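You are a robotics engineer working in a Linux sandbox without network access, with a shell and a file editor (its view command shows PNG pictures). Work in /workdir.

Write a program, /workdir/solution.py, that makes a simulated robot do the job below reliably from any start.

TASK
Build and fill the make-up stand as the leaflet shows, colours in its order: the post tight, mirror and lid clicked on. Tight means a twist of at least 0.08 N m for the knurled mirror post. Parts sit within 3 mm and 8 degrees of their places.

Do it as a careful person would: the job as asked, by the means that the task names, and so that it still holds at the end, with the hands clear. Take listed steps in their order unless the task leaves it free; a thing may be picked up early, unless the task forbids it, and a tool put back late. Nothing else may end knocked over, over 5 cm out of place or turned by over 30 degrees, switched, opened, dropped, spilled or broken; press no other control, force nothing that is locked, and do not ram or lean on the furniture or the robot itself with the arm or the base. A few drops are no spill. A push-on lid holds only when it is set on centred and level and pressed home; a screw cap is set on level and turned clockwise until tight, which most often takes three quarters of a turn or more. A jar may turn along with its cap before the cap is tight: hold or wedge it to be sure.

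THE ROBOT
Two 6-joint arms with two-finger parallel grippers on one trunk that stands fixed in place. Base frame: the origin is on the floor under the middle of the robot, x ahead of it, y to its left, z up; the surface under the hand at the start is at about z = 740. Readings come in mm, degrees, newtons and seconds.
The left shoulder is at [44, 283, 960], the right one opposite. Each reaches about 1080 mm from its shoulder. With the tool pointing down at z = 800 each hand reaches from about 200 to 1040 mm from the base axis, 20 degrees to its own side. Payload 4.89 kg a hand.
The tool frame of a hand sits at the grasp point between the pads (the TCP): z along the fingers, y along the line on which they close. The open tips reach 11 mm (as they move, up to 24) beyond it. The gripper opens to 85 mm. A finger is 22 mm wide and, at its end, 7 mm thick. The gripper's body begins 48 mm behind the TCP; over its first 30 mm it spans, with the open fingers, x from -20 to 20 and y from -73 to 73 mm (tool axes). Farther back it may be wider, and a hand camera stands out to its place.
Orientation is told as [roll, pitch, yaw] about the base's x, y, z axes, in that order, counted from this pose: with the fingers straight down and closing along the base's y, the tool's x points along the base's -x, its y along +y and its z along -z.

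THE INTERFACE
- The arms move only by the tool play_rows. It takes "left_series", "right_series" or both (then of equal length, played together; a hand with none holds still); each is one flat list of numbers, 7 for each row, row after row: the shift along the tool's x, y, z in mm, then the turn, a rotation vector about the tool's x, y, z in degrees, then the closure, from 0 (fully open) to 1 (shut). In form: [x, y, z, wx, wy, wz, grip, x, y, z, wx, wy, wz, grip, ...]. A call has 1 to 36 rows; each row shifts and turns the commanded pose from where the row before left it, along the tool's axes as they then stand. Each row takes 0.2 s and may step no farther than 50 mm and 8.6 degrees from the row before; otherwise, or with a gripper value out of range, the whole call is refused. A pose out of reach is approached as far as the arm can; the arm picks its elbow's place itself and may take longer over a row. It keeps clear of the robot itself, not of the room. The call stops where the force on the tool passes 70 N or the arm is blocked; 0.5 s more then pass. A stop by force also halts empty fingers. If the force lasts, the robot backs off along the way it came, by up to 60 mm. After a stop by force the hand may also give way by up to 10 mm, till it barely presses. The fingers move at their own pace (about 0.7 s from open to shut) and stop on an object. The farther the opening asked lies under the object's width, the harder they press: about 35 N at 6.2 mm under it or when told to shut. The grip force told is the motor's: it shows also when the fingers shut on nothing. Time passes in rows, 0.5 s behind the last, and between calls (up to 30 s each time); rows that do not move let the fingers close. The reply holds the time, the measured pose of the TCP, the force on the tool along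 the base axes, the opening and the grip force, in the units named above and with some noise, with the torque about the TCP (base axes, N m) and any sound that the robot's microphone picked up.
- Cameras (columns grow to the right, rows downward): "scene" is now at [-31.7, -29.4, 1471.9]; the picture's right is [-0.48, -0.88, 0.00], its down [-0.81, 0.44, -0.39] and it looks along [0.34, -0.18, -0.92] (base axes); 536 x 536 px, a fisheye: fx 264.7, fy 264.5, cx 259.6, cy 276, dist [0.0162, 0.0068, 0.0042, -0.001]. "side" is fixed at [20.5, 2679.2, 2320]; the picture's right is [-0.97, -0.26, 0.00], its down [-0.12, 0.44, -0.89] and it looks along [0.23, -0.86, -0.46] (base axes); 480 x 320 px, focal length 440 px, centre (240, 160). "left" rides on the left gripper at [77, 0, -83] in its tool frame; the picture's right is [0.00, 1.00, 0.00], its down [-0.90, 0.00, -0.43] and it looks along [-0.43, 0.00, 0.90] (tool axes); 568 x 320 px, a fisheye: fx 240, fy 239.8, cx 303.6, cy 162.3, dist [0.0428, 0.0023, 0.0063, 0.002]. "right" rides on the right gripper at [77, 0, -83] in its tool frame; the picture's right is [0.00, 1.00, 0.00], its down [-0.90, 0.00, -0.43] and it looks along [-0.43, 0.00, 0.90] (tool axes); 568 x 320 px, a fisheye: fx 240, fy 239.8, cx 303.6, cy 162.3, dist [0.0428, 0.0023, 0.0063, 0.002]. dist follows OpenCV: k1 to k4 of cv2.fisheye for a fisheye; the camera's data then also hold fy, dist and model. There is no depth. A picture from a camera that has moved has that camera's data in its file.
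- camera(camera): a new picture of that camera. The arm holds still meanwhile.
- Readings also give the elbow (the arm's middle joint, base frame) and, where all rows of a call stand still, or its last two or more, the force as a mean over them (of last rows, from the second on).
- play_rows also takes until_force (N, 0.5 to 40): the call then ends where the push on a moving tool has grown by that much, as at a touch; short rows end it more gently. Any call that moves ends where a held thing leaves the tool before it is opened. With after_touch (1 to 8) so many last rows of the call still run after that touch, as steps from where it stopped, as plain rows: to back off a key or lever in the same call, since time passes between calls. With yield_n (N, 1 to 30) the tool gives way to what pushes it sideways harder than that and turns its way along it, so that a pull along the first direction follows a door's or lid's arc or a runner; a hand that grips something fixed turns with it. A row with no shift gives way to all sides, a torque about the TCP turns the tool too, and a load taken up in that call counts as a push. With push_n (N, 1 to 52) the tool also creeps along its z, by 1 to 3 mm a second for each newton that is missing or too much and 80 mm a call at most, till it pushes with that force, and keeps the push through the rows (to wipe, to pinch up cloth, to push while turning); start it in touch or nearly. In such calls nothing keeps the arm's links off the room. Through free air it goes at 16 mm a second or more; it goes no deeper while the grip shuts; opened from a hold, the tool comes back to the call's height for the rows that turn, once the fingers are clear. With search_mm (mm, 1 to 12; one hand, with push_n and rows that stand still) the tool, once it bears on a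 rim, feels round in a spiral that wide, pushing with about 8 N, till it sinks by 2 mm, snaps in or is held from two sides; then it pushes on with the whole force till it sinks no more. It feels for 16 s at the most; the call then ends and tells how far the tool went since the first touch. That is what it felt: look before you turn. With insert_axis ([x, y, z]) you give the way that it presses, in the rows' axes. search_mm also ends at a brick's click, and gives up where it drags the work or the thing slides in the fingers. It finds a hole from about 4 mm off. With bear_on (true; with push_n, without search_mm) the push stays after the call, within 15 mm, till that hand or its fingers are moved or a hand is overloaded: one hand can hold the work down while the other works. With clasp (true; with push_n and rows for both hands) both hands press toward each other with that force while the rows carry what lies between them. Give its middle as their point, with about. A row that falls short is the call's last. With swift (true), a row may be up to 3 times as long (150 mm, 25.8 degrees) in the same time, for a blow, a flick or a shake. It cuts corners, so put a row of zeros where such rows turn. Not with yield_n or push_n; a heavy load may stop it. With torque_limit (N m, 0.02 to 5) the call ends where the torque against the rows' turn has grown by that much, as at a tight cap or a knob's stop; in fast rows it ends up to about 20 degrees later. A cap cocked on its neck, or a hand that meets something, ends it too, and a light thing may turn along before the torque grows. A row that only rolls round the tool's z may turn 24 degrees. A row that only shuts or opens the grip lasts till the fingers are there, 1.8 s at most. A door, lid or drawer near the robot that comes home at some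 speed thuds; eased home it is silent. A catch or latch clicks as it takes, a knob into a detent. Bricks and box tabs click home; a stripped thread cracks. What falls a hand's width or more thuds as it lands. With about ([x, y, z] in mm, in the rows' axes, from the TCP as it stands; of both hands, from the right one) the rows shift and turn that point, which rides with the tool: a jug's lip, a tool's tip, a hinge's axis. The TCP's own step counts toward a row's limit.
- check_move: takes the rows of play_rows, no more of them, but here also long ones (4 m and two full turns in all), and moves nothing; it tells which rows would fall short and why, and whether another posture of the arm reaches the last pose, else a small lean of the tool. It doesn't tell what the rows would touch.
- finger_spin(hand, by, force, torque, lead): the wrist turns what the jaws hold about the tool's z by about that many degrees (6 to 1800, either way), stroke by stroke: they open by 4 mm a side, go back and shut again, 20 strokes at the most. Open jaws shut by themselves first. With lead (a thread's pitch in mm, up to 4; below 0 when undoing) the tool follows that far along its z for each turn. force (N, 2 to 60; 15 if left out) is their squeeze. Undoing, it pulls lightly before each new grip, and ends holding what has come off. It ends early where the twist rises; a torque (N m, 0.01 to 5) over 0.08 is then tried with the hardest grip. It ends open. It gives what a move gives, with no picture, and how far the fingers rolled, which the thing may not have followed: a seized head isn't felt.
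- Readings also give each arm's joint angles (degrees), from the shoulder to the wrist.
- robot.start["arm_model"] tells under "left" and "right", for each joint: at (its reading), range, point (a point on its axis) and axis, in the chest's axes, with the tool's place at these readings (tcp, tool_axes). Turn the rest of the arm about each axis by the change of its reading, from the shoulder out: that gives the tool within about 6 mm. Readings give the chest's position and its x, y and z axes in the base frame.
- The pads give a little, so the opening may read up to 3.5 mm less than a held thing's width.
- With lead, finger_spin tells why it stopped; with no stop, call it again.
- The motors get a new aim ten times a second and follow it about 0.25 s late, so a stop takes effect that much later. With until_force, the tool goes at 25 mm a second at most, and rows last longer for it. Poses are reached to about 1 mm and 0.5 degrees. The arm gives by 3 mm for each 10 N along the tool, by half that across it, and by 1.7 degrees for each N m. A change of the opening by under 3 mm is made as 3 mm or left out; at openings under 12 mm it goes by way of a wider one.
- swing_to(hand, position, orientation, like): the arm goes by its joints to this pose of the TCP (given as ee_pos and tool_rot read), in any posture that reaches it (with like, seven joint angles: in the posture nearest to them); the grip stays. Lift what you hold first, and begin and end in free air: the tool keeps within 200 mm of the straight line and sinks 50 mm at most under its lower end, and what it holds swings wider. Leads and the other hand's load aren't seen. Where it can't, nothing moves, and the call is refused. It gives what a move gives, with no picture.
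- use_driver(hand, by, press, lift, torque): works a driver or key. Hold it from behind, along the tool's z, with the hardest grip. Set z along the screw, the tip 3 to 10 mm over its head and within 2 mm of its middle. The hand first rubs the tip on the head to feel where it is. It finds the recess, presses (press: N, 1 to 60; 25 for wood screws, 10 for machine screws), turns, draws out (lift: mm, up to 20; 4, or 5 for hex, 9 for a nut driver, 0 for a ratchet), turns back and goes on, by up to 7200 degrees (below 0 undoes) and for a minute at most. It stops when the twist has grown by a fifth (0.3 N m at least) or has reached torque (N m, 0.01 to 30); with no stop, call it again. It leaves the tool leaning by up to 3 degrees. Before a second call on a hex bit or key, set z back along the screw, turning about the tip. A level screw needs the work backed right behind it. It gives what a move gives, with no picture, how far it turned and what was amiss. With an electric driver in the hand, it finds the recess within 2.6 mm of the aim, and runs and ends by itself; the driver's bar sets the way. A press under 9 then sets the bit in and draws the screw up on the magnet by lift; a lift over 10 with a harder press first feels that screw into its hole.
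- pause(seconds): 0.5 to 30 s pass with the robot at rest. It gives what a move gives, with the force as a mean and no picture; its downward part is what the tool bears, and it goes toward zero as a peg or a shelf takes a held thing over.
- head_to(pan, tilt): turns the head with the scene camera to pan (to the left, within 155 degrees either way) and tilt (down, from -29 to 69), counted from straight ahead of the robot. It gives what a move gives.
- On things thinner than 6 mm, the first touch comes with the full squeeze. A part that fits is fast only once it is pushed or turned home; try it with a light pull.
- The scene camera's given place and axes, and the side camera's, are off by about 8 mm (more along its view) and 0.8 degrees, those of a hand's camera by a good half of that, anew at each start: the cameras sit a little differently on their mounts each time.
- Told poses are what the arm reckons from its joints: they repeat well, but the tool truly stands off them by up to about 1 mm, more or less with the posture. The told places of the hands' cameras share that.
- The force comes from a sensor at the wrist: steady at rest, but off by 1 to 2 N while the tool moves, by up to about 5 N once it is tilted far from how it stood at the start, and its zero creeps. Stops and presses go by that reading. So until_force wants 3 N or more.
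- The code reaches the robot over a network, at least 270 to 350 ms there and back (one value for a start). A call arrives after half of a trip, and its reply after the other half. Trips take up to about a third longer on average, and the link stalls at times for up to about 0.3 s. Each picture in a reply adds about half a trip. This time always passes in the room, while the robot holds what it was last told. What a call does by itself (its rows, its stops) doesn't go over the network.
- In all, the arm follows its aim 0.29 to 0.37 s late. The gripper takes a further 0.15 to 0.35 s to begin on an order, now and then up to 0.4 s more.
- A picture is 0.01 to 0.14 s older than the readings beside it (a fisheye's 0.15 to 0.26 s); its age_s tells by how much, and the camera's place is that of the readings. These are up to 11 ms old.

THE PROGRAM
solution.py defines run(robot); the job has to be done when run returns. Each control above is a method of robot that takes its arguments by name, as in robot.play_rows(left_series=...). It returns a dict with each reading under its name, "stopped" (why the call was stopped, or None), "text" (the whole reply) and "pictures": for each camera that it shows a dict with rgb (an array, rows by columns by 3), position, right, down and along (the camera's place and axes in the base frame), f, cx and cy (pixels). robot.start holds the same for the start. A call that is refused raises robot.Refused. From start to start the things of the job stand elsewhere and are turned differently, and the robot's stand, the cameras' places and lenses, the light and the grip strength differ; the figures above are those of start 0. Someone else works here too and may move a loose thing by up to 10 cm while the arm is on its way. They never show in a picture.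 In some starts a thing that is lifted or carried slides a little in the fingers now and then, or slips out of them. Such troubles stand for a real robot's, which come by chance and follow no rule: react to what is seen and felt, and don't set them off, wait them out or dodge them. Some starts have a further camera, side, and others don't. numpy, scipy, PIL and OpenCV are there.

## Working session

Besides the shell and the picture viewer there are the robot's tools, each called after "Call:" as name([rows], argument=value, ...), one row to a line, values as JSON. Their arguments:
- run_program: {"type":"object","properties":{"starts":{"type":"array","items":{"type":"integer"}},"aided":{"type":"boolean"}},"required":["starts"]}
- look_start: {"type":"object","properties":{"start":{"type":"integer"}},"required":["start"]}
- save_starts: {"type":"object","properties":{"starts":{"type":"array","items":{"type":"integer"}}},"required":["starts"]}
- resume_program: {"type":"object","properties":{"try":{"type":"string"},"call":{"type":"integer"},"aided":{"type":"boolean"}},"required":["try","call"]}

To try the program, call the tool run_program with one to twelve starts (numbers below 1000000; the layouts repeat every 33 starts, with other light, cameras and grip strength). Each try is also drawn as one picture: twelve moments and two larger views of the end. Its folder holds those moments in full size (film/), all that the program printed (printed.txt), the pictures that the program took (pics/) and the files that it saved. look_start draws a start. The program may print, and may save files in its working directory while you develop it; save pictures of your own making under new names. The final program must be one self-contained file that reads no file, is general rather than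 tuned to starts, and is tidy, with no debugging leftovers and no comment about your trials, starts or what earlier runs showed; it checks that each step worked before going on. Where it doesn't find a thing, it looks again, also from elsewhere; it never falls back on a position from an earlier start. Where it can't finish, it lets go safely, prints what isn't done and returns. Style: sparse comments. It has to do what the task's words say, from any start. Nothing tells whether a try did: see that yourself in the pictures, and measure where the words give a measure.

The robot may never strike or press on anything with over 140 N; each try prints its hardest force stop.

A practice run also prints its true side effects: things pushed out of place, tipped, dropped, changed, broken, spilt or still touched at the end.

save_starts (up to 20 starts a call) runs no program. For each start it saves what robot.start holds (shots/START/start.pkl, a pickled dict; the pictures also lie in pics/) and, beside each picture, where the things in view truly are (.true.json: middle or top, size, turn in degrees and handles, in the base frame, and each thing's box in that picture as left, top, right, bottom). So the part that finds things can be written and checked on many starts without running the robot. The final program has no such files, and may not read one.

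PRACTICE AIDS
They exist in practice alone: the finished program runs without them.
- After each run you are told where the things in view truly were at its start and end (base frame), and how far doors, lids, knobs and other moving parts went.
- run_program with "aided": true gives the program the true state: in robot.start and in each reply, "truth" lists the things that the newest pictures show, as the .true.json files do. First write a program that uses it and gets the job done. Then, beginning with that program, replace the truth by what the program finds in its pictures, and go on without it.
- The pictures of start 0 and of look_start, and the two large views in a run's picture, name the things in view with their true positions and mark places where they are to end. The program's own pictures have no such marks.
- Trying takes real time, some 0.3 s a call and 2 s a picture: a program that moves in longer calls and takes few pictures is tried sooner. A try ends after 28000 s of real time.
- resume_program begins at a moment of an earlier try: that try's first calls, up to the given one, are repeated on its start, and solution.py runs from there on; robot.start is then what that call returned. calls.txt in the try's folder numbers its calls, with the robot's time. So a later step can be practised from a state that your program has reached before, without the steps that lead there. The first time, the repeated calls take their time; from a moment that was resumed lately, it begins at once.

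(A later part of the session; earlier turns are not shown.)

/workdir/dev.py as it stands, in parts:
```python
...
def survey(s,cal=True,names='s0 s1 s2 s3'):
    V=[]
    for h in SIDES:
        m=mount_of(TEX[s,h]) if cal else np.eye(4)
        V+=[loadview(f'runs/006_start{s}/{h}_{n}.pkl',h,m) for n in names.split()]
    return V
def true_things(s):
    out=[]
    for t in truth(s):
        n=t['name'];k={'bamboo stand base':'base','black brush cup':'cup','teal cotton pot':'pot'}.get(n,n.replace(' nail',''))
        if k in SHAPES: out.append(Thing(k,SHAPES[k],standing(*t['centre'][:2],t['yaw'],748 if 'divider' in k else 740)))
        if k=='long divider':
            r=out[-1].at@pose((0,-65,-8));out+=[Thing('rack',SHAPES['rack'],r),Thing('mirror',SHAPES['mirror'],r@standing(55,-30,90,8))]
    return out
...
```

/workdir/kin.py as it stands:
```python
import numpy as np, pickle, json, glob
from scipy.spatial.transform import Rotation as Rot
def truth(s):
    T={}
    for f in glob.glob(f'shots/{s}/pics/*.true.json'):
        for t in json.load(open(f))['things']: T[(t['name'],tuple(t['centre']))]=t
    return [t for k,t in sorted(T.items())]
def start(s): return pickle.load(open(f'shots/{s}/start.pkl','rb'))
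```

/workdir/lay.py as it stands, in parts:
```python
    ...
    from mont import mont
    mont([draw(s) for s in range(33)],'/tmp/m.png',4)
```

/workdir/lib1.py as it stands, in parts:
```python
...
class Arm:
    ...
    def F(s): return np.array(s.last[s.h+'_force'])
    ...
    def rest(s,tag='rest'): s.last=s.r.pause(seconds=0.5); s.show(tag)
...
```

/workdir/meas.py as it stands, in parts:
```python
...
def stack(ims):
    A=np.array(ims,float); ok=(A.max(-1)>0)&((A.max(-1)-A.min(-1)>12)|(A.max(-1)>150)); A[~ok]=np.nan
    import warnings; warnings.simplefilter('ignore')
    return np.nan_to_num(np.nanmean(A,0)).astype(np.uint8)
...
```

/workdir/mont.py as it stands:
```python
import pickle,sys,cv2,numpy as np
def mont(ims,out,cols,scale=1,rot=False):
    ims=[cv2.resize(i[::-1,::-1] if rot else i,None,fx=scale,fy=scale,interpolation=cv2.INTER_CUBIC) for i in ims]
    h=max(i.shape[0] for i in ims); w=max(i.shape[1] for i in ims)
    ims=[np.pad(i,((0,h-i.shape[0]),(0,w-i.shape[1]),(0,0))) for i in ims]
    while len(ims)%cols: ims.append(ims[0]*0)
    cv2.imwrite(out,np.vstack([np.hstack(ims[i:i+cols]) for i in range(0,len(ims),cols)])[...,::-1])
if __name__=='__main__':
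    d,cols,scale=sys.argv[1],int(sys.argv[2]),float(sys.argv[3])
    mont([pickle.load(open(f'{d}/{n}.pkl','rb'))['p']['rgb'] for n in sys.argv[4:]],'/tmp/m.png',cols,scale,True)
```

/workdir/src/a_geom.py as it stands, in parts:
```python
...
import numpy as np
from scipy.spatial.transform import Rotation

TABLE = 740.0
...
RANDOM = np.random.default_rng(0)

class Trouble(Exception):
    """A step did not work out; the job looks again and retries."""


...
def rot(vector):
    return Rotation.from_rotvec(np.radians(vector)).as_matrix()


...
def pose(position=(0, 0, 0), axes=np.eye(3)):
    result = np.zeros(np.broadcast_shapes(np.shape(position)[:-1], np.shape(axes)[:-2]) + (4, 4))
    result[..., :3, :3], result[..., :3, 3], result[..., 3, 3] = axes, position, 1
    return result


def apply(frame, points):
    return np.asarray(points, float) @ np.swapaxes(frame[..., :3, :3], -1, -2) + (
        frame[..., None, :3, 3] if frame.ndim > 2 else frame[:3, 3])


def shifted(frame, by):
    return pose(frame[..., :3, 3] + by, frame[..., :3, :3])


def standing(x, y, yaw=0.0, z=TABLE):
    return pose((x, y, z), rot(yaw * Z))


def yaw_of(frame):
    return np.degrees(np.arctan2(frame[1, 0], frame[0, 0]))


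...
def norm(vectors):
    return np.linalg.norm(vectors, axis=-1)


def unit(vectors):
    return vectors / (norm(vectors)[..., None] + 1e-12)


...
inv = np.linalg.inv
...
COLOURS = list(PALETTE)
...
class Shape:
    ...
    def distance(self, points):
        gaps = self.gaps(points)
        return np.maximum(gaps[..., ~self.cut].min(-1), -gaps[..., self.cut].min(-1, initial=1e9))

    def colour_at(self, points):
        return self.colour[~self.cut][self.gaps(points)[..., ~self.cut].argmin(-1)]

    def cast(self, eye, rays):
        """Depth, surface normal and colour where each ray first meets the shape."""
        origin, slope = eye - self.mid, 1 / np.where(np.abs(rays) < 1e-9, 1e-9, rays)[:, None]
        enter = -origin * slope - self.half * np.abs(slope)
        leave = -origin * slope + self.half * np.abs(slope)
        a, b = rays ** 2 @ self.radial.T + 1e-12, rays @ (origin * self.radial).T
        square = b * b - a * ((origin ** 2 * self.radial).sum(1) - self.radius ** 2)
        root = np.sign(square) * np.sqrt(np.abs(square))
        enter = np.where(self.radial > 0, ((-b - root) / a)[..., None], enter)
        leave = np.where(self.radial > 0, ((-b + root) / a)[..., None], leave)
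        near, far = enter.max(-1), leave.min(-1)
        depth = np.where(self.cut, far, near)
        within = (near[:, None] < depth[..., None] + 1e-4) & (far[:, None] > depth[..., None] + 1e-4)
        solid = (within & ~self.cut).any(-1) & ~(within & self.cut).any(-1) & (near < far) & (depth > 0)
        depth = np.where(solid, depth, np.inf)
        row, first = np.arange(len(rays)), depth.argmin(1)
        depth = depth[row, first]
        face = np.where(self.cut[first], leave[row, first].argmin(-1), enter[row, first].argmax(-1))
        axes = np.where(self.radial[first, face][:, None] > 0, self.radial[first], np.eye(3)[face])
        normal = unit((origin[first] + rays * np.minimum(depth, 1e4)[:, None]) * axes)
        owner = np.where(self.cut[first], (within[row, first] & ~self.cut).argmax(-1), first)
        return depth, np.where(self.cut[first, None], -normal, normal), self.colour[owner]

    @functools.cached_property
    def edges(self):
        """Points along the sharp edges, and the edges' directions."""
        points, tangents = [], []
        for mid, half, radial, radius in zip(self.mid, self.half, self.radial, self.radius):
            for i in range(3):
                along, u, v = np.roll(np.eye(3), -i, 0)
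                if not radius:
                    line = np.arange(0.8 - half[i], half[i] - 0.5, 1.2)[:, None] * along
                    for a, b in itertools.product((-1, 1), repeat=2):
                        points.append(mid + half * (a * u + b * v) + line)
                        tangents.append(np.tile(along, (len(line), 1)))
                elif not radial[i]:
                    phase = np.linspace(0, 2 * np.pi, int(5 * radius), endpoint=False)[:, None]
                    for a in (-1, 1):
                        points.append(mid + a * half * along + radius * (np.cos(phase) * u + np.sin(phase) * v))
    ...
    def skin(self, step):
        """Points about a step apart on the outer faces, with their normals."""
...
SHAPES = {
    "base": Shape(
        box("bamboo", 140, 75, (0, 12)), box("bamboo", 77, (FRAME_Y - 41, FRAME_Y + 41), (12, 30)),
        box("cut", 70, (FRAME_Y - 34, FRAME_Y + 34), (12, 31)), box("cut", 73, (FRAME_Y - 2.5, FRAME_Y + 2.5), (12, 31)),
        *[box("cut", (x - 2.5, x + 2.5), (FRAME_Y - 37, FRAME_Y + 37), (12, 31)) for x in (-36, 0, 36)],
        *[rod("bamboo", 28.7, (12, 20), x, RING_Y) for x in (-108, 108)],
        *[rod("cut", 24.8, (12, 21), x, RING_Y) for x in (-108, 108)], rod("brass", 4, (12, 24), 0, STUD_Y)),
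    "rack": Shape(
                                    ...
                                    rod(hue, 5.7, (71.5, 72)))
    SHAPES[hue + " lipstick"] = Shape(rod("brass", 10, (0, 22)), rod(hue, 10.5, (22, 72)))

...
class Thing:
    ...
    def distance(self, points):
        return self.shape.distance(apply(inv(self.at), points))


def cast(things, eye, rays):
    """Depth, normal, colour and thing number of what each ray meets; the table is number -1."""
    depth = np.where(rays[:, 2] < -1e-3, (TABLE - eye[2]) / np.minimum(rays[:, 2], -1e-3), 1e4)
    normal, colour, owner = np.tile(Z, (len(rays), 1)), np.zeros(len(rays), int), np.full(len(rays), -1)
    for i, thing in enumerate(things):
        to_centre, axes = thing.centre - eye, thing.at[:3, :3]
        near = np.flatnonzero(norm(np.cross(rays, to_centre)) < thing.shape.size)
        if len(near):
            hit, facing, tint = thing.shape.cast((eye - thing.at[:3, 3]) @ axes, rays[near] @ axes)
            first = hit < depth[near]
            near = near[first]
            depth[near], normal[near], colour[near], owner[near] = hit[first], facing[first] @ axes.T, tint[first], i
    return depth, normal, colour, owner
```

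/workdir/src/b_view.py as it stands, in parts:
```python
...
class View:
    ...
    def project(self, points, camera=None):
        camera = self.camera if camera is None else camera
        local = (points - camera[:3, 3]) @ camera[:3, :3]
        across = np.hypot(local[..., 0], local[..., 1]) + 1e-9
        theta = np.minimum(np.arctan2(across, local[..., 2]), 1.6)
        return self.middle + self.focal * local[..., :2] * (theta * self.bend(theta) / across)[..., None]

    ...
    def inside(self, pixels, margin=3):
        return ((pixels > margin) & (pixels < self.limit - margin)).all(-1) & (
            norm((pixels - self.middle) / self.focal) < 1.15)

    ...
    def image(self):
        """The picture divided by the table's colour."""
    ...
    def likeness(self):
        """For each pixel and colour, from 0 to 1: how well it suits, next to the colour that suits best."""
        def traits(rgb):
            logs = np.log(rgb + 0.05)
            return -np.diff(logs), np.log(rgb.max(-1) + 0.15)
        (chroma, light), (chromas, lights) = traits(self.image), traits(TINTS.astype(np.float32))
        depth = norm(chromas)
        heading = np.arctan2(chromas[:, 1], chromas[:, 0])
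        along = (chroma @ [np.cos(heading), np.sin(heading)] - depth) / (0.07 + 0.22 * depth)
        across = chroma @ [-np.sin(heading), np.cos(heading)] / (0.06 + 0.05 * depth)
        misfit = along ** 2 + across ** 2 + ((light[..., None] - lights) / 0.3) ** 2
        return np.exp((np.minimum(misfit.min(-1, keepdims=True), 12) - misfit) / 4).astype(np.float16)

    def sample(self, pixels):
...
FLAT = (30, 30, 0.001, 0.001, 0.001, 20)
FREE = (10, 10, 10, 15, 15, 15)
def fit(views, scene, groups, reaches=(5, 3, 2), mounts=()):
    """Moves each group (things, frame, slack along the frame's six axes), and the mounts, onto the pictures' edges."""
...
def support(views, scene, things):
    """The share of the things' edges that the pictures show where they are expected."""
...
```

```bash
cd /workdir && sed -i 's/rod("bamboo", 28.7/rod("bamboo", 28.5/; s/rod("cut", 24.8/rod("cut", 24.7/' src/a_geom.py && cat > src/c_find.py <<'E'


# ---------------------------------------------------------------- finding things

# The tilts in which each kind of thing comes to rest.
RESTS = {"base": (0,), "rack": (0,), "divider": (90, -90, 0), "post": (98, 0), "mirror": (88, -88),
         "cup": (0, 90, 180), "pot": (0, 90, 180), "lid": (0, 180, 135), "polish": (0, 90), "lipstick": (0, 90, 180)}


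def kind(thing):
    return thing.name.split()[-1]


class Floor:
    """Heights of the table and of what stands on it."""
    CORNER, CELL = np.array([400, -800]), 2

    def __init__(self, things):
        self.heights = np.full((450, 800), TABLE)
        for thing in things:
            points = apply(thing.at, thing.shape.skin(1.5)[0])
            np.maximum.at(self.heights, self.cells(points), points[:, 2])
        self.heights = cv2.erode(self.heights, np.ones((2, 2)))

    def cells(self, points):
        index = np.clip((points[..., :2] - self.CORNER) // self.CELL, 0, np.array(self.heights.shape) - 1).astype(int)
        return index[..., 0], index[..., 1]

    def settle(self, points, poses):
        points = apply(poses, points)
        return shifted(poses, (self.heights[self.cells(points)] - points[..., 2]).max(-1)[..., None] * Z)


def evidence(view, colours, others):
    """Per colour, how each pixel speaks for it: +1 for, -1 against, 0 where it is hidden or accounted for."""
    grid = view.grid(2)
    _, _, colour, owner = (a.reshape(grid.shape[:2] + a.shape[1:]) for a in
                           cast(others + [view.hand], view.eye, view.rays(grid.reshape(-1, 2))))

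    def enlarge(a):
        return cv2.resize(a.astype(np.uint8), view.raw.shape[1::-1], interpolation=cv2.INTER_NEAREST)
    hidden = cv2.dilate(enlarge((owner == len(others)) | ~view.inside(grid)), np.ones((3, 3))) > 0
    known = np.zeros(hidden.shape, np.float32)
    for c in np.unique(colour[(owner >= 0) & (owner < len(others))]):
        known = np.maximum(known, view.likeness[..., c] * cv2.dilate(enlarge((colour == c) & (owner >= 0)), np.ones((5, 5))))
    like = view.likeness[..., colours].astype(np.float32)
    return np.where(hidden[..., None], 0, (2 * like - 1) * (1 - np.minimum(known, 1))[..., None] ** 2)


def search(thing, views, others, tilts, near=None, tumbled=False, count=4):
    """Likely poses of a thing, judged by colour alone."""
    shape, floor = thing.shape, Floor(others if tumbled else [])
    feet = shape.skin(shape.size / 5)[0]
    points, normals = shape.skin(max(2.0, shape.size / 25))
    chosen = RANDOM.choice(len(points), 160)
    points, normals = points[chosen], normals[chosen]
    colours, index = np.unique(shape.colour_at(points - 0.1 * normals), return_inverse=True)
    telling = colours != COLOURS.index("white")
    maps = [evidence(view, colours, others) for view in views]
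    halo = points + (3 + shape.size / 20) * normals

    def score(poses):
        total, weight = np.zeros(len(poses)), np.full(len(poses), 15.0)
        inner, outer, facing = apply(poses, points), apply(poses, halo), normals @ np.swapaxes(poses[:, :3, :3], 1, 2)
        for view, votes in zip(views, maps):
            cosine = (facing * unit(view.eye - inner)).sum(-1)
            for places, share in ((inner, cosine > 0), (outer, -1.0 * (np.abs(cosine) < 0.3) * telling[index])):
                u, v = np.moveaxis(np.clip(np.rint(view.project(places)), 0, view.limit).astype(int), -1, 0)
                vote = votes[v, u, index]
                total += (vote * share).sum(1)
                weight += ((0.3 + 0.7 * (vote != 0)) * np.abs(share)).sum(1)
        centres = apply(poses, shape.centre[None])[:, 0]
        astray = (np.abs(centres[:, 0] - 850) > 340) | (np.abs(centres[:, 1]) > 750)
        if near is not None:
            astray |= norm(centres[:, :2] - near[0][:2]) > near[1]
        return total / weight - astray

    seeds = []
    for view, votes in zip(views, maps):
        v, u, c = np.nonzero(cv2.blur(votes, (3, 3)).reshape(votes.shape) * telling > 0.3)
        rays = view.rays(np.c_[u, v])
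        spots = view.eye + rays * ((TABLE + 20 - view.eye[2]) / np.minimum(rays[:, 2], -1e-3))[:, None]
        centre, radius = near or ((850, 0), 850)
        keep = (np.abs(spots[:, 0] - 860) < 350) & (norm(spots[:, :2] - centre[:2]) < radius + shape.size)
        crowd = np.unique(spots[keep, :2] // (2 * shape.size), axis=0, return_inverse=True, return_counts=True)
        if keep.any():
            chance = np.minimum(crowd[2], 30)[crowd[1]] / crowd[2][crowd[1]]
            pick = RANDOM.choice(np.flatnonzero(keep), (6000 if tumbled else 2400) // len(views), p=chance / chance.sum())
            anchors = points[(RANDOM.random((len(pick), len(points))) * (index == c[pick, None])).argmax(1)]
            axes = rot(RANDOM.uniform(0, 360, (len(pick), 1)) * Z) @ rot(RANDOM.choice(tilts, (len(pick), 1)) * X)
            if tumbled:
                axes = axes @ rot(RANDOM.normal(0, 25, (len(pick), 3)) * RANDOM.integers(0, 2, (len(pick), 1)))
            poses, offsets = pose((0, 0, 0), axes), (axes @ anchors[..., None])[..., 0]
            for _ in range(2):
                height = floor.settle(feet, poses)[:, 2, 3] + offsets[:, 2]
                poses = pose(view.eye + rays[pick] * ((height - view.eye[2]) / rays[pick, 2])[:, None] - offsets, axes)
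            seeds.append(floor.settle(feet, poses))
    if not seeds:
        return []
    poses = np.concatenate(seeds)
    scores = score(poses)
    for size, keep in zip(np.geomspace(1, 0.12, 14), [120] * 3 + [60] * 3 + [30] * 8):
        best = np.argsort(-scores)[:keep]
        poses, scores = poses[best], scores[best]
        tries = np.repeat(poses, 5, 0)
        centres = apply(tries, shape.centre[None])[:, 0]
        axes = rot(RANDOM.normal(0, 18 * size, (len(tries), 3)) * (0.5 * tumbled, 0.5 * tumbled, 1)) @ tries[:, :3, :3]
        moves = RANDOM.normal(0, size * (4 + shape.size / 12), (len(tries), 3))
        tries = floor.settle(feet, pose(centres + moves - axes @ shape.centre, axes))
        gains = score(tries).reshape(-1, 5)
        better = gains.max(1) > scores
        poses[better] = tries.reshape(-1, 5, 4, 4)[np.arange(len(poses)), gains.argmax(1)][better]
        scores = np.maximum(scores, gains.max(1))
    found = []
    for i in np.argsort(-scores):
        spread = apply(poses[i], points)
        if len(found) < count and all(shape.distance(apply(inv(other), spread)).max() > 5 for _, other in found):
            found.append((scores[i], poses[i]))
    return found
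E
cat > t1.py <<'E'
from dev import *
for s in (1,3,4,7,9,13):
    T={t.name:t for t in true_things(s)};V=survey(s,False);known=[];t0=time.time();print(s)
    for n in ['base','rack']+[k for k in SHAPES if k.split()[-1] in('polish','lipstick','cup','pot')]+['lid','post']:
        t=Thing(n,SHAPES[n]);F=search(t,V,known,RESTS[kind(t)][:1])
        t.at=F[0][1];known.append(t)
        if n=='rack':
            t.at=T[n].at;known+=[k for k in true_things(s) if k.name=='mirror' or 'div' in k.name]
        print('  ',n,[round(float(f[0]),2) for f in F],*([round(float(norm((F[0][1]-T[n].at)[:3,3])),1)] if n in T else [F[0][1][:3,3].round()]),end=';')
    print(time.time()-t0)
E
python t1.py
```

```text
1
   base [0.56, 0.55, 0.55, 0.55] 5.9;   rack [0.36, 0.35, 0.35, 0.34] 25.3;   cup [0.66, 0.63] 5.5;   pot [0.44, 0.43, 0.43] 13.4;   red polish [0.39, 0.38] 10.4;   red lipstick [0.53] 3.9;   orange polish [0.36] 6.1;   orange lipstick [0.41] 6.0;   pink polish [0.59] 6.0;   pink lipstick [0.32, 0.3, 0.29] 303.1;   purple polish [0.5] 6.2;   purple lipstick [0.61] 3.1;   lid [0.54] [ 810. -273.  740.];   post [0.33, 0.33, 0.21, 0.19] [683. 196. 758.];37.28133535385132
3
   base [0.54, 0.54, 0.54, 0.52] 7.5;   rack [0.38, 0.38, 0.36, 0.36] 8.8;   cup [0.6, 0.35, 0.34, 0.33] 3.8;   pot [0.54] 4.4;   red polish [0.41, 0.37] 3.0;   red lipstick [0.36, 0.35] 2.6;   orange polish [0.37, 0.36] 8.6;   orange lipstick [0.43] 2.6;   pink polish [0.5, 0.48] 6.2;   pink lipstick [0.45] 7.8;   purple polish [0.34] 0.4;   purple lipstick [0.47] 4.2;   lid [0.42, 0.39, 0.39] [735. -83. 740.];   post [0.32, 0.23, 0.21] [597.  44. 758.];37.427775859832764
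4
   base [0.6, 0.59, 0.58, 0.57] 2.7;   rack [0.41, 0.41, 0.41, 0.41] 13.7;   cup [0.59, 0.57, 0.33, 0.32] 3.9;   pot [0.68] 0.9;   red polish [0.49] 2.6;   red lipstick [0.47] 1.3;   orange polish [0.32] 1.0;   orange lipstick [0.48] 1.5;   pink polish [0.65] 0.8;   pink lipstick [0.57] 1.3;   purple polish [0.57] 0.8;   purple lipstick [0.59] 2.1;   lid [0.43, 0.33] [ 913. -236.  740.];   post [0.41, 0.27, 0.24] [651. 102. 758.];37.41302275657654
7
   base [0.53, 0.53, 0.53, 0.5] 1.2;   rack [0.42, 0.39, 0.38, 0.36] 5.0;   cup [0.54, 0.5] 3.6;   pot [0.55] 2.4;   red polish [0.47] 3.6;   red lipstick [0.49] 8.1;   orange polish [0.35] 3.1;   orange lipstick [0.46] 3.0;   pink polish [0.46] 2.0;   pink lipstick [0.51] 1.9;   purple polish [0.53] 5.7;   purple lipstick [0.45, 0.41] 6.9;   lid [0.37, 0.35, 0.33, 0.32] [ 981. -414.  740.];   post [0.35, 0.32, 0.22, 0.21] [ 631. -200.  758.];36.56814765930176
9
   base [0.59, 0.59, 0.59, 0.58] 11.3;   rack [0.37, 0.36, 0.35, 0.35] 8.1;   cup [0.63, 0.36, 0.36] 4.8;   pot [0.56] 1.7;   red polish [0.46] 2.4;   red lipstick [0.43] 1.3;   orange polish [0.38] 2.9;   orange lipstick [0.42] 2.2;   pink polish [0.47] 2.1;   pink lipstick [0.42] 3.6;   purple polish [0.45, 0.45, 0.43] 6.2;   purple lipstick [0.48] 1.6;   lid [0.44] [ 658. -144.  740.];   post [0.31, 0.27, 0.25, 0.16] [1010.   95.  758.];38.50112771987915
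13
   base [0.51, 0.5, 0.5, 0.49] 6.1;   rack [0.35, 0.35, 0.35, 0.34] 3.7;   cup [0.55, 0.34] 6.4;   pot [0.48, 0.43] 0.6;   red polish [0.27, 0.24] 2.1;   red lipstick [0.42] 5.2;   orange polish [0.22, 0.22, 0.22] 6.1;   orange lipstick [0.32] 1.0;   pink polish [0.42, 0.4] 3.3;   pink lipstick [0.44] 2.7;   purple polish [0.51] 1.4;   purple lipstick [0.35] 2.1;   lid [0.46] [ 817. -369.  740.];   post [0.3, 0.28, 0.19, 0.18] [669. 246. 758.];36.21489596366882
```

```bash
cd /workdir && python - <<'E'
s=open('src/c_find.py').read()
a=s.index('def evidence(');b=s.index('def search(')
s=s[:a]+'''def evidence(view, colours, others):
    """Per colour, how each pixel speaks for it: +1 for, -1 against, 0 where it is hidden or accounted for."""
    covered = {}
    for other in others:
        for colour, points in other.shape.hulls:
            hull = cv2.convexHull(np.rint(view.project(apply(other.at, points))).astype(np.int32))
            cv2.fillConvexPoly(covered.setdefault(colour, np.zeros(view.raw.shape[:2], np.uint8)), hull, 1)
    known = view.hidden.astype(np.float32)
    for colour, mask in covered.items():
        known = np.maximum(known, view.likeness[colour] / np.float32(255) * cv2.dilate(mask, np.ones((5, 5))))
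    return (view.likeness[colours] / np.float32(127.5) - 1) * (1 - known) ** 2


'''+s[b:]
a=s.index('    def score(poses):');b=s.index('        centres = apply(poses, shape.centre[None])[:, 0]\n        astray')
s=s[:a]+'''    def score(poses, n):
        total, weight = np.zeros(len(poses)), np.full(len(poses), n / 10)
        inner, outer = apply(poses, points[:n]), apply(poses, halo[:n])
        facing = normals[:n] @ np.swapaxes(poses[:, :3, :3], 1, 2)
        for view, votes in zip(views, maps):
            cosine = (facing @ unit(view.eye - poses[:, :3, 3])[..., None])[..., 0]
            for places, sign, use in ((inner, 1, cosine > 0), (outer, -1, (np.abs(cosine) < 0.3) & telling[index[:n]])):
                i, j = np.nonzero(use)
                u, v = np.clip(np.rint(view.project(places[i, j])), 0, view.limit).astype(int).T
                vote = votes[index[j], v, u]
                total += sign * np.bincount(i, vote, len(poses))
                weight += np.bincount(i, 0.2 + 0.8 * (np.abs(vote) > 0.05), len(poses))
'''+s[b:]
s=s.replace("v, u, c = np.nonzero(cv2.blur(votes, (3, 3)).reshape(votes.shape) * telling > 0.3)","c, v, u = np.nonzero([cv2.blur(vote, (3, 3)) * use > 0.3 for vote, use in zip(votes, telling)])")
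s=s.replace("    scores = score(poses)\n","    poses = poses[np.argsort(-score(poses, 30))[:len(poses) // 12]]\n    scores = score(poses, 120)\n").replace("score(tries)","score(tries, 120)").replace("len(points), 160","len(points), 120")
s=s.replace("np.geomspace(1, 0.12, 14), [120] * 3 + [60] * 3 + [30] * 8","np.geomspace(1, 0.15, 11), np.array([40, 30, 20, 20, 12, 12, 12, 8, 8, 8, 8]) * (1 + 3 * tumbled)")
s+='''

RACK_PLACES = {"long divider": standing(0, 65, 0, 8), "first short divider": standing(-40, 20, 0, 8),
               "second short divider": standing(-40, -25, 0, 8), "third short divider": standing(-40, -68, 0, 8),
               "mirror": standing(55, -30, 90, 8)}


class World:
    """What is known of the things. A thing that sits in the rack or the base moves with it."""

    def __init__(self):
        names = [name for name in SHAPES if name != "short divider"] + [n for n in RACK_PLACES if "short" in n]
        self.things = {name: Thing(name, SHAPES["short divider" if "short" in name else name]) for name in names}
        self.base, self.rack = self.things["base"], self.things["rack"]
        self.carrier = {self.things[name]: self.rack for name in RACK_PLACES}

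    def scene(self, *without):
        return [thing for thing in self.things.values() if thing.at is not None and thing not in without]

    def group(self, thing):
        return [thing] + [rider for rider, carrier in self.carrier.items() if carrier is thing]

    def put(self, thing, at):
        for rider in self.group(thing)[1:]:
            rider.at = at @ (RACK_PLACES[rider.name] if rider.at is None else inv(thing.at) @ rider.at)
        thing.at = at

    def freedom(self, thing, slack=FLAT):
        return self.group(thing), pose(thing.centre), slack

    def refine(self, thing, views, slack=FLAT, reaches=(6, 4, 2, 2)):
        fit(views, self.scene(), [self.freedom(thing, slack)], reaches)
        return support(views, self.scene(), self.group(thing))

    def locate(self, thing, views, tilts=None, near=None, tumbled=False):
        """Searches the pictures for a thing and gives how well its best pose suits them, from 0 to 1."""
        group, before, rated = self.group(thing), thing.at, []
        found = search(thing, views, self.scene(*group), tilts or RESTS[kind(thing)], near, tumbled)
        if found and thing in (self.base, self.rack):
            found = [(found[0][0], found[0][1] @ pose(axes=rot(a * Z))) for a in range(0, 360, 90 if thing is self.rack else 180)]
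        for colour_score, at in found:
            if colour_score > 0.7 * found[0][0] > 0:
                self.put(thing, at)
                reaches = (12, 8, 5, 3, 2) if thing in (self.base, self.rack) else (6, 4, 2, 2)
                edge_score = self.refine(thing, views, FREE if tumbled else FLAT, reaches)
                rated.append((edge_score * min(1, colour_score / 0.35), thing.at))
        rating, at = max(rated, key=lambda pair: pair[0], default=(0, before))
        if at is not None:
            self.put(thing, at)
        log("locate", thing.name, [round(float(f[0]), 2) for f in found], [round(float(r[0]), 2) for r in rated], None if at is None else at[:3, 3].round())  #D
        return rating

    def calibrate(self, views, reaches):
        mounts = list({id(view.mount): view.mount for view in views}.values())
        fit(views, self.scene(), [self.freedom(t) for t in self.scene(*self.carrier)], reaches, mounts)
'''
open('src/c_find.py','w').write(s)
s=open('src/a_geom.py').read()
s=s.replace('''    @functools.cache
    def skin(''','''    @functools.cached_property
    def hulls(self):
        points = self.skin(self.size / 6)[0]
        gaps = self.gaps(points)
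        return [(self.colour[i], points[gaps[:, i] < 0.1]) for i in np.flatnonzero(~self.cut) if gaps[:, i].min() < 0.1]

    @functools.cache
    def skin(''')
s=s.replace('''class Trouble(''','''def log(*words):  #D
    with open("log.txt", "a") as f: print(*words, file=f)  #D
  #D
  #D
class Trouble(''')
open('src/a_geom.py','w').write(s)
s=open('src/b_view.py').read()
s=s.replace('''"""For each pixel and colour, from 0 to 1: how well it suits, next to the colour that suits best."""''','''"""For each colour and pixel, from 0 to 255: how well it suits, next to the colour that suits best."""''')
s=s.replace('''        return np.exp((np.minimum(misfit.min(-1, keepdims=True), 12) - misfit) / 4).astype(np.float16)
''','''        misfit = np.moveaxis(misfit, -1, 0).copy()
        return (255 * np.exp((np.minimum(misfit.min(0), 12) - misfit) / 4)).astype(np.uint8)

    @functools.cached_property
    def hidden(self):
        grid = self.grid(3)
        owner = cast([self.hand], self.eye, self.rays(grid.reshape(-1, 2)))[3].reshape(grid.shape[:2])
        mask = ((owner == 0) | ~self.inside(grid)).astype(np.uint8)
        return cv2.dilate(cv2.resize(mask, self.raw.shape[1::-1]), np.ones((3, 3))) > 0
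''')
open('src/b_view.py','w').write(s)
E
cat >> dev.py <<'E'
def log(*w): print(*w)
def first_look(V):
    W=World();R={}
    for t in (W.base,W.rack):
        R[t.name]=W.locate(t,V);W.calibrate(V,(8,5,3,2))
    for t in W.things.values():
        if t.at is None: R[t.name]=W.locate(t,V,RESTS[kind(t)][:1])
    for h in (V[:len(V)//2],V[len(V)//2:]): W.calibrate(h,(4,3,2))
    return W,R
E
cat > t1.py <<'E'
import dev
from dev import *
dev.log=lambda *a:0
for s in (1,3,4,7,9,13):
    T={t.name:t for t in true_things(s)};V=survey(s,False);t0=time.time()
    W,R=first_look(V)
    print(s,round(time.time()-t0),' '.join(f"{n[:3]}{n.split()[-1][:1]}:{r:.2f}/{norm((W.things[n].at-T[n].at)[:3,3]) if n in T else 0:.0f}" for n,r in R.items()),[round(yaw_of(W.things[n].at)-yaw_of(T[n].at),1) for n in('base','rack')])
    pickle.dump(({n:t.at for n,t in W.things.items()},V[0].mount,V[-1].mount),open(f'/tmp/w{s}.pkl','wb'))
E
python -m cProfile -o /tmp/prof t1.py; python -c "
import pstats;pstats.Stats('/tmp/prof').sort_stats('tottime').print_stats(8)" | tail -12 | cut -c1-120
```

```text
1 19 basb:0.51/3 racr:0.63/3 posp:0.69/0 cupc:0.77/3 potp:0.62/5 lidl:0.74/0 redp:0.59/2 redl:0.70/2 orap:0.60/3 oral:0.56/3 pinp:0.53/2 pinl:0.73/3 purp:0.61/2 purl:0.73/3 [np.float64(0.1), np.float64(-0.5)]
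3 19 basb:0.50/1 racr:0.69/2 posp:0.66/0 cupc:0.78/5 potp:0.31/1 lidl:0.67/0 redp:0.46/1 redl:0.59/1 orap:0.46/1 oral:0.77/1 pinp:0.49/2 pinl:0.60/1 purp:0.49/0 purl:0.56/3 [np.float64(-0.2), np.float64(-0.6)]
4 20 basb:0.54/1 racr:0.62/1 posp:0.64/0 cupc:0.74/4 potp:0.50/1 lidl:0.84/0 redp:0.63/1 redl:0.73/1 orap:0.60/2 oral:0.77/1 pinp:0.65/1 pinl:0.74/1 purp:0.61/1 purl:0.71/2 [np.float64(0.4), np.float64(-0.1)]
7 20 basb:0.43/0 racr:0.62/1 posp:0.62/0 cupc:0.77/1 potp:0.57/1 lidl:0.77/0 redp:0.57/1 redl:0.65/4 orap:0.59/1 oral:0.73/1 pinp:0.65/0 pinl:0.76/1 purp:0.57/2 purl:0.72/2 [np.float64(-0.0), np.float64(0.3)]
9 16 basb:0.48/0 racr:0.15/1044 posp:0.76/0 cupc:0.78/0 potp:0.55/2 lidl:0.84/0 redp:0.64/1 redl:0.71/1 orap:0.60/1 oral:0.76/1 pinp:0.64/1 pinl:0.76/1 purp:0.58/3 purl:0.74/1 [np.float64(0.4), np.float64(169.2)]
13 19 basb:0.34/1 racr:0.59/2 posp:0.60/0 cupc:0.70/2 potp:0.46/2 lidl:0.73/0 redp:0.48/1 redl:0.65/1 orap:0.51/1 oral:0.70/1 pinp:0.55/1 pinl:0.73/1 purp:0.59/1 purl:0.69/1 [np.float64(-0.4), np.float64(0.7)]

   ncalls  tottime  percall  cumtime  percall filename:lineno(function)
    89842   25.220    0.000   43.915    0.000 <string>:129(cast)
  1293105   19.553    0.000   19.553    0.000 {method 'reduce' of 'numpy.ufunc' objects}
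    96088    5.212    0.000    6.253    0.000 <string>:311(project)
    30208    3.894    0.000   69.546    0.002 <string>:270(cast)
     1092    3.633    0.003   10.115    0.009 <string>:517(score)
     2862    3.156    0.001    3.978    0.001 <string>:483(cells)
```

```bash
cd /workdir && python - <<'E'
from dev import *
V=survey(9,False);W=World();W.locate(W.base,V);W.calibrate(V,(8,5,3,2))
for k in range(3): W.rack.at=None;[setattr(t,'at',None) for t in W.carrier];W.locate(W.rack,V)
ims=[]
for i in (0,3,7):
    e=evidence(V[i],[COLOURS.index('walnut')],[W.base])[0];ims+=[V[i].raw,np.repeat(((e+1)*127)[...,None],3,2).astype(np.uint8)]
mont(ims,'/tmp/m.png',2,1,True)
E
```

```text
locate base [0.61, 0.61] [0.29, 0.47] [811.  52. 740.]
locate rack [0.4, 0.4, 0.4, 0.4] [0.06, 0.08, 0.08, 0.08] [ 699. -685.  740.]
locate rack [0.4, 0.4, 0.4, 0.4] [0.08, 0.15, 0.09, 0.08] [ 669. -685.  740.]
locate rack [0.4, 0.4, 0.4, 0.4] [0.12, 0.15, 0.13, 0.07] [ 670. -685.  740.]
```

View /tmp/m.png

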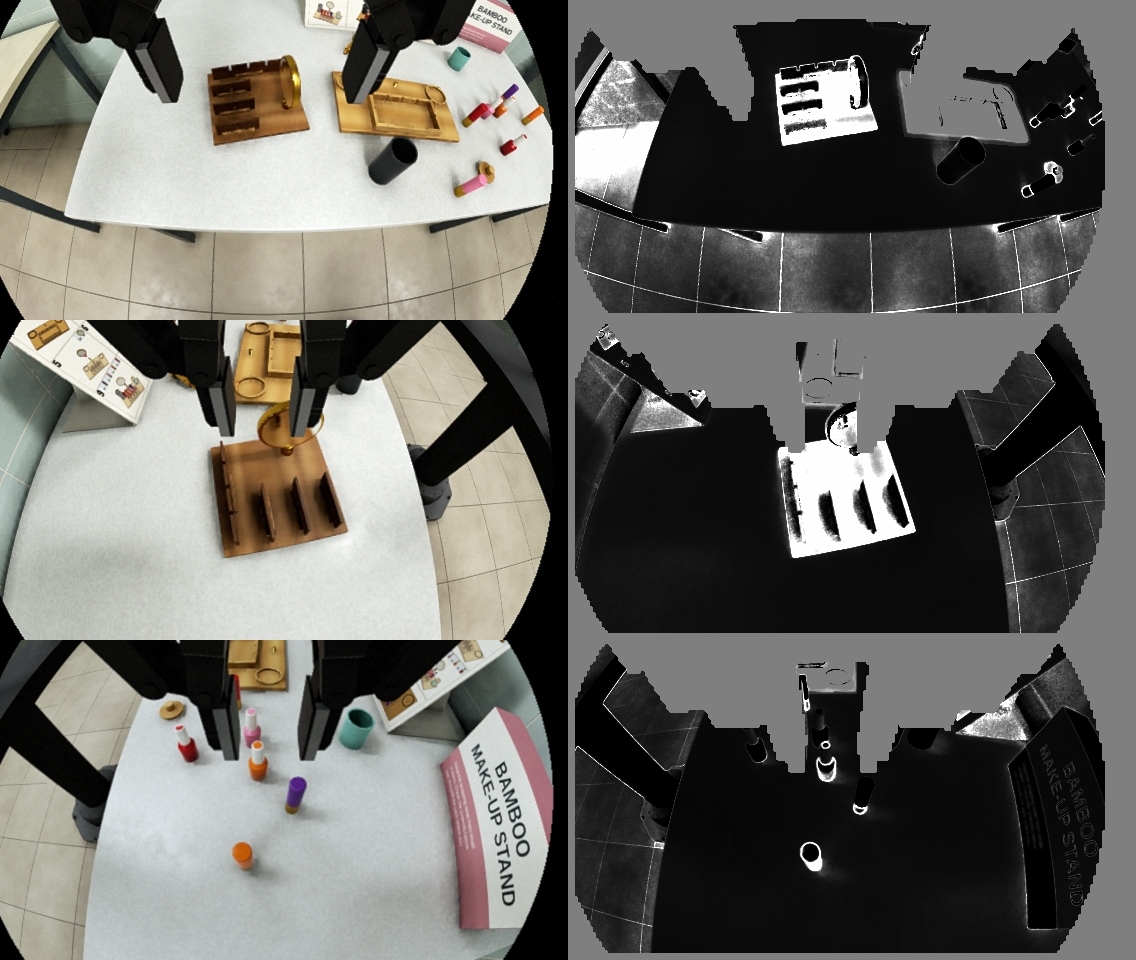

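```bash
cd /workdir && python - <<'E'
s=open('src/c_find.py').read()
s=s.replace('''    maps = [evidence(view, colours, others) for view in views]
''','''    maps = [evidence(view, [*colours, COLOURS.index("table")], others) for view in views]
''')
s=s.replace('''            for places, sign, use in ((inner, 1, cosine > 0), (outer, -1, (np.abs(cosine) < 0.3) & telling[index[:n]])):
''','''            for places, layer, use in ((inner, index, cosine > 0), (outer, 0 * index - 1, np.abs(cosine) < 0.3)):
''').replace("votes[index[j], v, u]","votes[layer[j], v, u]").replace("total += sign * np","total += np")
s=s.replace('''    poses = poses[np.argsort(-score(poses, 30))[:len(poses) // 12]]
''','''    poses = poses[leaders(poses, score(poses, 30), len(poses) // 12)]
''').replace("best = np.argsort(-scores)[:keep]","best = leaders(poses, scores, keep)")
s=s.replace('''    seeds = []
''','''    def leaders(poses, scores, number):
        order = np.argsort(-scores)[:4 * number]
        centres = apply(poses[order], shape.centre[None])[:, 0]
        rivals = np.tril(norm(centres[:, None] - centres) < shape.size, -1).sum(1)
        return order[np.argsort(0.25 * rivals / number - scores[order])[:number]]

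    seeds = []
''')
s=s.replace('''        if found and thing in (self.base, self.rack):
            found = [(found[0][0], found[0][1] @ pose(axes=rot(a * Z))) for a in range(0, 360, 90 if thing is self.rack else 180)]
''','''        if thing in (self.base, self.rack):
            found = [(score, at @ pose(axes=rot(turn * Z))) for i, (score, at) in enumerate(found)
                     if all(norm(at[:3, 3] - other[:3, 3]) > 60 for _, other in found[:i])
                     for turn in range(0, 360, 90 if thing is self.rack else 180)]
''')
open('src/c_find.py','w').write(s)
s=open('src/a_geom.py').read()
s=s.replace("    return np.linalg.norm(vectors, axis=-1)",'    return np.sqrt(np.einsum("...i,...i", vectors, vectors))')
s=s.replace('''        near = np.flatnonzero(norm(np.cross(rays, to_centre)) < thing.shape.size)
''','''        near = np.flatnonzero(to_centre @ to_centre - np.maximum(rays @ to_centre, 0) ** 2 < thing.shape.size ** 2)
''')
a=s.index("        origin, slope = eye - self.mid");b=s.index("    @functools.cached_property\n    def edges")
s=s[:a]+'''        origin, slope = eye - self.mid, 1 / np.where(np.abs(rays) < 1e-9, 1e-9, rays).T[:, None]
        middle, spread = -origin.T[..., None] * slope, self.half.T[..., None] * np.abs(slope)
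        if self.round.any():
            a, b = self.radial @ rays.T ** 2 + 1e-12, origin * self.radial @ rays.T
            square = b * b - a * ((origin ** 2 * self.radial).sum(1) - self.radius ** 2)[:, None]
            middle = np.where(self.radial.T[..., None], -b / a, middle)
            spread = np.where(self.radial.T[..., None], np.sign(square) * np.sqrt(np.abs(square)) / a, spread)
        enter, leave = middle - spread, middle + spread
        near, far = enter.max(0), leave.min(0)
        depth = np.where(self.cut[:, None], far, near)
        solid = (near < far) & (depth > 0)
        if self.cut.any():
            within = (near[:, None] < depth + 1e-4) & (far[:, None] > depth + 1e-4)
            solid &= within[~self.cut].any(0) & ~within[self.cut].any(0)
        depth = np.where(solid, depth, np.inf)
        ray, first = np.arange(len(rays)), depth.argmin(0)
        depth, cut = depth[first, ray], self.cut[first]
        face = np.where(cut, leave[:, first, ray].argmin(0), enter[:, first, ray].argmax(0))
        axes = np.where(self.radial[first, face][:, None], self.radial[first], np.eye(3)[face])
        normal = unit((origin[first] + rays * np.minimum(depth, 1e4)[:, None]) * axes)
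        return depth, np.where(cut[:, None], -normal, normal), self.colour[np.where(cut, 0, first)]

'''+s[b:]
open('src/a_geom.py','w').write(s)
s=open('dev.py').read()
s=s.replace("    for h in (V[:len(V)//2],V[len(V)//2:]): W.calibrate(h,(4,3,2))\n","    W.calibrate(V,(4,3,2))\n")
open('dev.py','w').write(s)
E
sed -i 's/round(yaw_of(W.things\[n\].at)-yaw_of(T\[n\].at),1)/float(round(yaw_of(W.things[n].at)-yaw_of(T[n].at),1))/' t1.py; python t1.py
```

```text
1 13 basb:0.51/1 racr:0.63/2 posp:0.48/0 cupc:0.77/2 potp:0.62/4 lidl:0.74/0 redp:0.60/2 redl:0.70/0 orap:0.60/2 oral:0.56/3 pinp:0.53/2 pinl:0.72/2 purp:0.61/2 purl:0.73/1 [0.3, -0.1]
3 13 basb:0.50/1 racr:0.69/2 posp:0.66/0 cupc:0.78/3 potp:0.32/1 lidl:0.67/0 redp:0.46/1 redl:0.59/1 orap:0.46/1 oral:0.77/1 pinp:0.49/1 pinl:0.60/2 purp:0.48/1 purl:0.56/2 [-0.0, -0.1]
4 12 basb:0.54/1 racr:0.62/1 posp:0.64/0 cupc:0.74/2 potp:0.50/1 lidl:0.85/0 redp:0.63/1 redl:0.73/1 orap:0.60/1 oral:0.76/1 pinp:0.66/1 pinl:0.73/1 purp:0.61/1 purl:0.71/1 [0.3, 0.1]
7 8 basb:0.43/0 racr:0.13/440 posp:0.59/0 cupc:0.76/1 potp:0.56/1 lidl:0.79/0 redp:0.60/1 redl:0.67/2 orap:0.60/0 oral:0.74/1 pinp:0.64/0 pinl:0.77/1 purp:0.60/1 purl:0.75/2 [-0.1, -17.7]
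9 9 basb:0.48/1 racr:0.08/1036 posp:0.27/0 cupc:0.78/1 potp:0.57/2 lidl:0.83/0 redp:0.64/1 redl:0.71/1 orap:0.60/1 oral:0.76/1 pinp:0.64/1 pinl:0.76/1 purp:0.59/1 purl:0.74/1 [0.3, 34.5]
13 8 basb:0.34/0 racr:0.10/501 posp:0.60/0 cupc:0.70/1 potp:0.47/1 lidl:0.74/0 redp:0.51/1 redl:0.67/1 orap:0.54/1 oral:0.71/1 pinp:0.58/1 pinl:0.77/1 purp:0.58/1 purl:0.70/1 [-0.4, 13.3]
```

```bash
cd /workdir && sed -i 's/^    seeds = \[\]$/    global SCORE; SCORE = score  #D\n    seeds = []/' src/c_find.py && python - <<'E'
import dev
from dev import *
for s in (7,9,13):
    T={t.name:t for t in true_things(s)}
    V=survey(s,False);W=World();W.locate(W.base,V);W.calibrate(V,(8,5,3,2))
    for k in range(2):
        F=search(W.rack,V,[W.base],(0,));print([(round(float(a),2),b[:2,3].round()) for a,b in F],T['rack'].at[:2,3],dev.SCORE(T['rack'].at[None],120),dev.SCORE(T['rack'].at[None],30))
E
```

```text
locate base [0.53, 0.53] [0.43, 0.31] [939. -87. 740.]
[(0.4, array([745., 653.])), (0.39, array([734., 661.])), (0.39, array([710., 643.])), (0.35, array([908., 750.]))] [874.18 226.91] [0.27] [0.13]
[(0.43, array([732., 640.])), (0.42, array([703., 632.])), (0.41, array([735., 635.])), (0.4, array([688., 659.]))] [874.18 226.91] [0.33] [0.37]
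locate base [0.7, 0.7] [0.29, 0.47] [811.  52. 740.]
[(0.43, array([805., 345.])), (0.43, array([ 673., -688.])), (0.42, array([ 674., -685.])), (0.42, array([ 683., -686.]))] [812.19 348.6 ] [0.16] [0.06]
[(0.35, array([ 697., -723.])), (0.34, array([ 680., -724.])), (0.34, array([ 672., -709.])), (0.33, array([ 695., -716.]))] [812.19 348.6 ] [0.2] [0.17]
locate base [0.48, 0.48] [0.3, 0.34] [895. -14. 740.]
[(0.4, array([938., 252.])), (0.39, array([943., 248.])), (0.39, array([938., 255.])), (0.37, array([944., 251.]))] [936.67 250.62] [0.37] [0.42]
[(0.4, array([928., 256.])), (0.4, array([927., 264.])), (0.4, array([930., 265.])), (0.35, array([715., 710.]))] [936.67 250.62] [0.4] [0.35]
```

```bash
cd /workdir && python - <<'E'
s=open('src/c_find.py').read()
a=s.index('def search(');b=s.index('    def leaders(')
s=s[:a]+'''class Table:
    """The outline of the table top, as far back as things can stand."""

    def __init__(self, views):
        cells = np.stack(np.meshgrid(np.arange(400, 1130, 10.0), np.arange(-850, 850, 10.0), TABLE), -1)[:, :, 0]
        votes, count = np.zeros(cells.shape[:2]), np.zeros(cells.shape[:2])
        for view in views:
            u, v = np.moveaxis(np.clip(np.rint(view.project(cells)), 0, view.limit).astype(int), -1, 0)
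            plain = (view.likeness[COLOURS.index("table"), v, u] > 128) & (view.image[v, u].min(-1) > 0.68)
            votes += plain & ~view.hidden[v, u]
            count += ~view.hidden[v, u]
        mask = cv2.morphologyEx((votes > 0.6 * count).astype(np.uint8), cv2.MORPH_OPEN, np.ones((5, 5)))
        _, labels, stats, _ = cv2.connectedComponentsWithStats(mask)
        if len(stats) < 2:
            raise Trouble("the table is not in view")
        top = cells[labels == 1 + stats[1:, cv2.CC_STAT_AREA].argmax()]
        self.sides = ConvexHull(top[:, :2]).equations

    def margin(self, points):
        return -(points[..., :2] @ self.sides[:, :2].T + self.sides[:, 2]).max(-1)


def search(thing, views, others, table, tilts, near=None, tumbled=False, count=4):
    """Likely poses of a thing, judged by colour alone; near is a centre and a radius."""
    shape, floor = thing.shape, Floor(others if tumbled else [])
    feet, outward = shape.skin(shape.size / 5)
    bulging = np.flatnonzero((feet * outward).sum(1) > (outward @ feet.T).max(1) - 9)
    bulging = RANDOM.choice(bulging[np.argsort(np.abs(outward[bulging]).max(1), kind="stable")][:len(bulging) * 2 // 3], 120)
    halo, outward = (feet + (3 + shape.size / 15) * outward)[bulging], outward[bulging]
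    points, normals = shape.skin(1.5)
    chosen = RANDOM.choice(len(points), 120)
    points, normals = points[chosen], normals[chosen]
    colours, index = np.unique(shape.colour_at(points - 0.1 * normals), return_inverse=True)
    telling = colours != COLOURS.index("white")
    maps = [evidence(view, [*colours, COLOURS.index("table")], others) for view in views]

    def centres_of(poses):
        return apply(poses, shape.centre[None])[:, 0]

    def astray(places, slack):
        return (table.margin(places) < -slack) | (norm(places[:, :2] - near[0][:2]) > near[1] + slack if near else False)

    def score(poses, n):
        total, weight = np.zeros(len(poses)), np.full(len(poses), n / 10)
        inner, outer = apply(poses, points[:n]), apply(poses, halo[:n])
        for view, votes in zip(views, maps):
            towards = (unit(view.eye - centres_of(poses))[:, None] @ poses[:, :3, :3])[:, 0]
            for places, layer, use in ((inner, index, towards @ normals[:n].T > 0),
                                       (outer, 0 * index - 1, np.abs(towards @ outward[:n].T) < 0.3)):
                i, j = np.nonzero(use)
                u, v = np.clip(np.rint(view.project(places[i, j])), 0, view.limit).astype(int).T
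                vote = votes[layer[j], v, u]
                total += np.bincount(i, vote, len(poses))
                weight += np.bincount(i, 0.2 + 0.8 * (np.abs(vote) > 0.05), len(poses))
        return total / weight - astray(centres_of(poses), 10)

'''+s[b:]
s=s.replace("        centres = apply(poses[order], shape.centre[None])[:, 0]\n","        centres = centres_of(poses[order])\n").replace("        centres = apply(tries, shape.centre[None])[:, 0]\n","").replace("pose(centres + moves","pose(centres_of(tries) + moves")
s=s.replace('''        centre, radius = near or ((850, 0), 850)
        keep = (np.abs(spots[:, 0] - 860) < 350) & (norm(spots[:, :2] - centre[:2]) < radius + shape.size)
''','''        keep = ~astray(spots, 40)
''')
s=s.replace("self.scene(*group), tilts","self.scene(*group), self.table, tilts").replace("    def __init__(self):\n        names","    def __init__(self):\n        self.table = None\n        names")
open('src/c_find.py','w').write(s)
s=open('src/a_geom.py').read()
s=s.replace("from scipy.spatial.transform","from scipy.spatial import ConvexHull\nfrom scipy.spatial.transform")
open('src/a_geom.py','w').write(s)
s=open('dev.py').read().replace("W=World();R={}","W=World();R={};W.table=Table(V)");open('dev.py','w').write(s)
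E
echo "    print([float(round(W.table.margin(np.array(p)))) for p in ((600,0),(800,600),(800,-600),(1100,400))],W.things['post'].centre.round(),[t['centre'] for t in truth(s) if 'post' in t['name']])" >> t1.py; python t1.py
```

```text
1 9 basb:0.51/1 racr:0.63/2 posp:0.70/0 cupc:0.78/2 potp:0.60/4 lidl:0.75/0 redp:0.59/2 redl:0.70/0 orap:0.60/2 oral:0.57/3 pinp:0.53/2 pinl:0.73/2 purp:0.61/2 purl:0.73/1 [0.3, -0.1]
[147.0, 119.0, 111.0, 20.0] [652. 214. 753.] [[650.0, 215.0, 751.0]]
3 8 basb:0.50/1 racr:0.69/2 posp:0.66/0 cupc:0.78/3 potp:0.32/1 lidl:0.67/0 redp:0.46/1 redl:0.59/1 orap:0.46/1 oral:0.77/1 pinp:0.48/1 pinl:0.60/2 purp:0.48/1 purl:0.56/2 [-0.0, -0.1]
[126.0, 173.0, -65.0, 20.0] [610.  81. 753.] [[612.0, 84.0, 751.0]]
4 9 basb:0.54/1 racr:0.62/1 posp:0.64/0 cupc:0.74/1 potp:0.29/917 lidl:0.31/0 redp:0.05/407 redl:0.30/536 orap:0.07/483 oral:0.08/273 pinp:0.16/585 pinl:0.07/357 purp:0.08/433 purl:0.53/1 [0.4, 0.1]
[30.0, 86.0, -524.0, 20.0] [686.  97. 753.] [[686.0, 97.0, 751.0]]
7 8 basb:0.43/1 racr:0.62/1 posp:0.62/0 cupc:0.77/1 potp:0.57/1 lidl:0.77/0 redp:0.58/1 redl:0.64/2 orap:0.59/0 oral:0.73/1 pinp:0.64/0 pinl:0.77/1 purp:0.57/1 purl:0.71/1 [-0.2, 0.3]
[134.0, -36.0, 177.0, 20.0] [ 604. -180.  753.] [[604.0, -180.0, 751.0]]
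9 9 basb:0.48/1 racr:0.68/2 posp:0.80/0 cupc:0.79/1 potp:0.56/2 lidl:0.82/0 redp:0.64/1 redl:0.72/1 orap:0.59/1 oral:0.74/1 pinp:0.64/1 pinl:0.76/1 purp:0.57/0 purl:0.73/1 [0.3, 0.4]
[30.0, 140.0, 4.0, 20.0] [983. 117. 753.] [[984.0, 118.0, 752.0]]
13 8 basb:0.34/0 racr:0.59/0 posp:0.60/0 cupc:0.71/1 potp:0.46/1 lidl:0.73/0 redp:0.48/1 redl:0.65/1 orap:0.51/1 oral:0.70/1 pinp:0.54/1 pinl:0.73/1 purp:0.59/1 purl:0.69/1 [-0.3, 0.6]
[178.0, 74.0, 141.0, 20.0] [707. 237. 753.] [[709.0, 237.0, 751.0]]
```

```bash
cd /workdir && python - <<'E'
from dev import *
ims=[]
cells = np.stack(np.meshgrid(np.arange(1250,350, -5.0), np.arange(850,-850, -5.0), TABLE,indexing='ij'), -1)[:, :, 0]
for s in (1,3,4,7,9,13):
    A=[]
    for view in survey(s,False):
        u, v = np.moveaxis(np.clip(np.rint(view.project(cells)), 0, view.limit).astype(int), -1, 0)
        A.append(np.where(view.hidden[v,u][...,None],np.nan,view.image[v,u]))
    m=np.nan_to_num(np.nanmedian(A,0));im=np.clip(m*200,0,255).astype(np.uint8)
    for x in (500,600,1100): im[(1250-x)//5,::4]=(255,0,0)
    ims.append(im)
mont(ims,'/tmp/m.png',3,1.5)
E
```

```text
<stdin>:9: RuntimeWarning: All-NaN slice encountered
```

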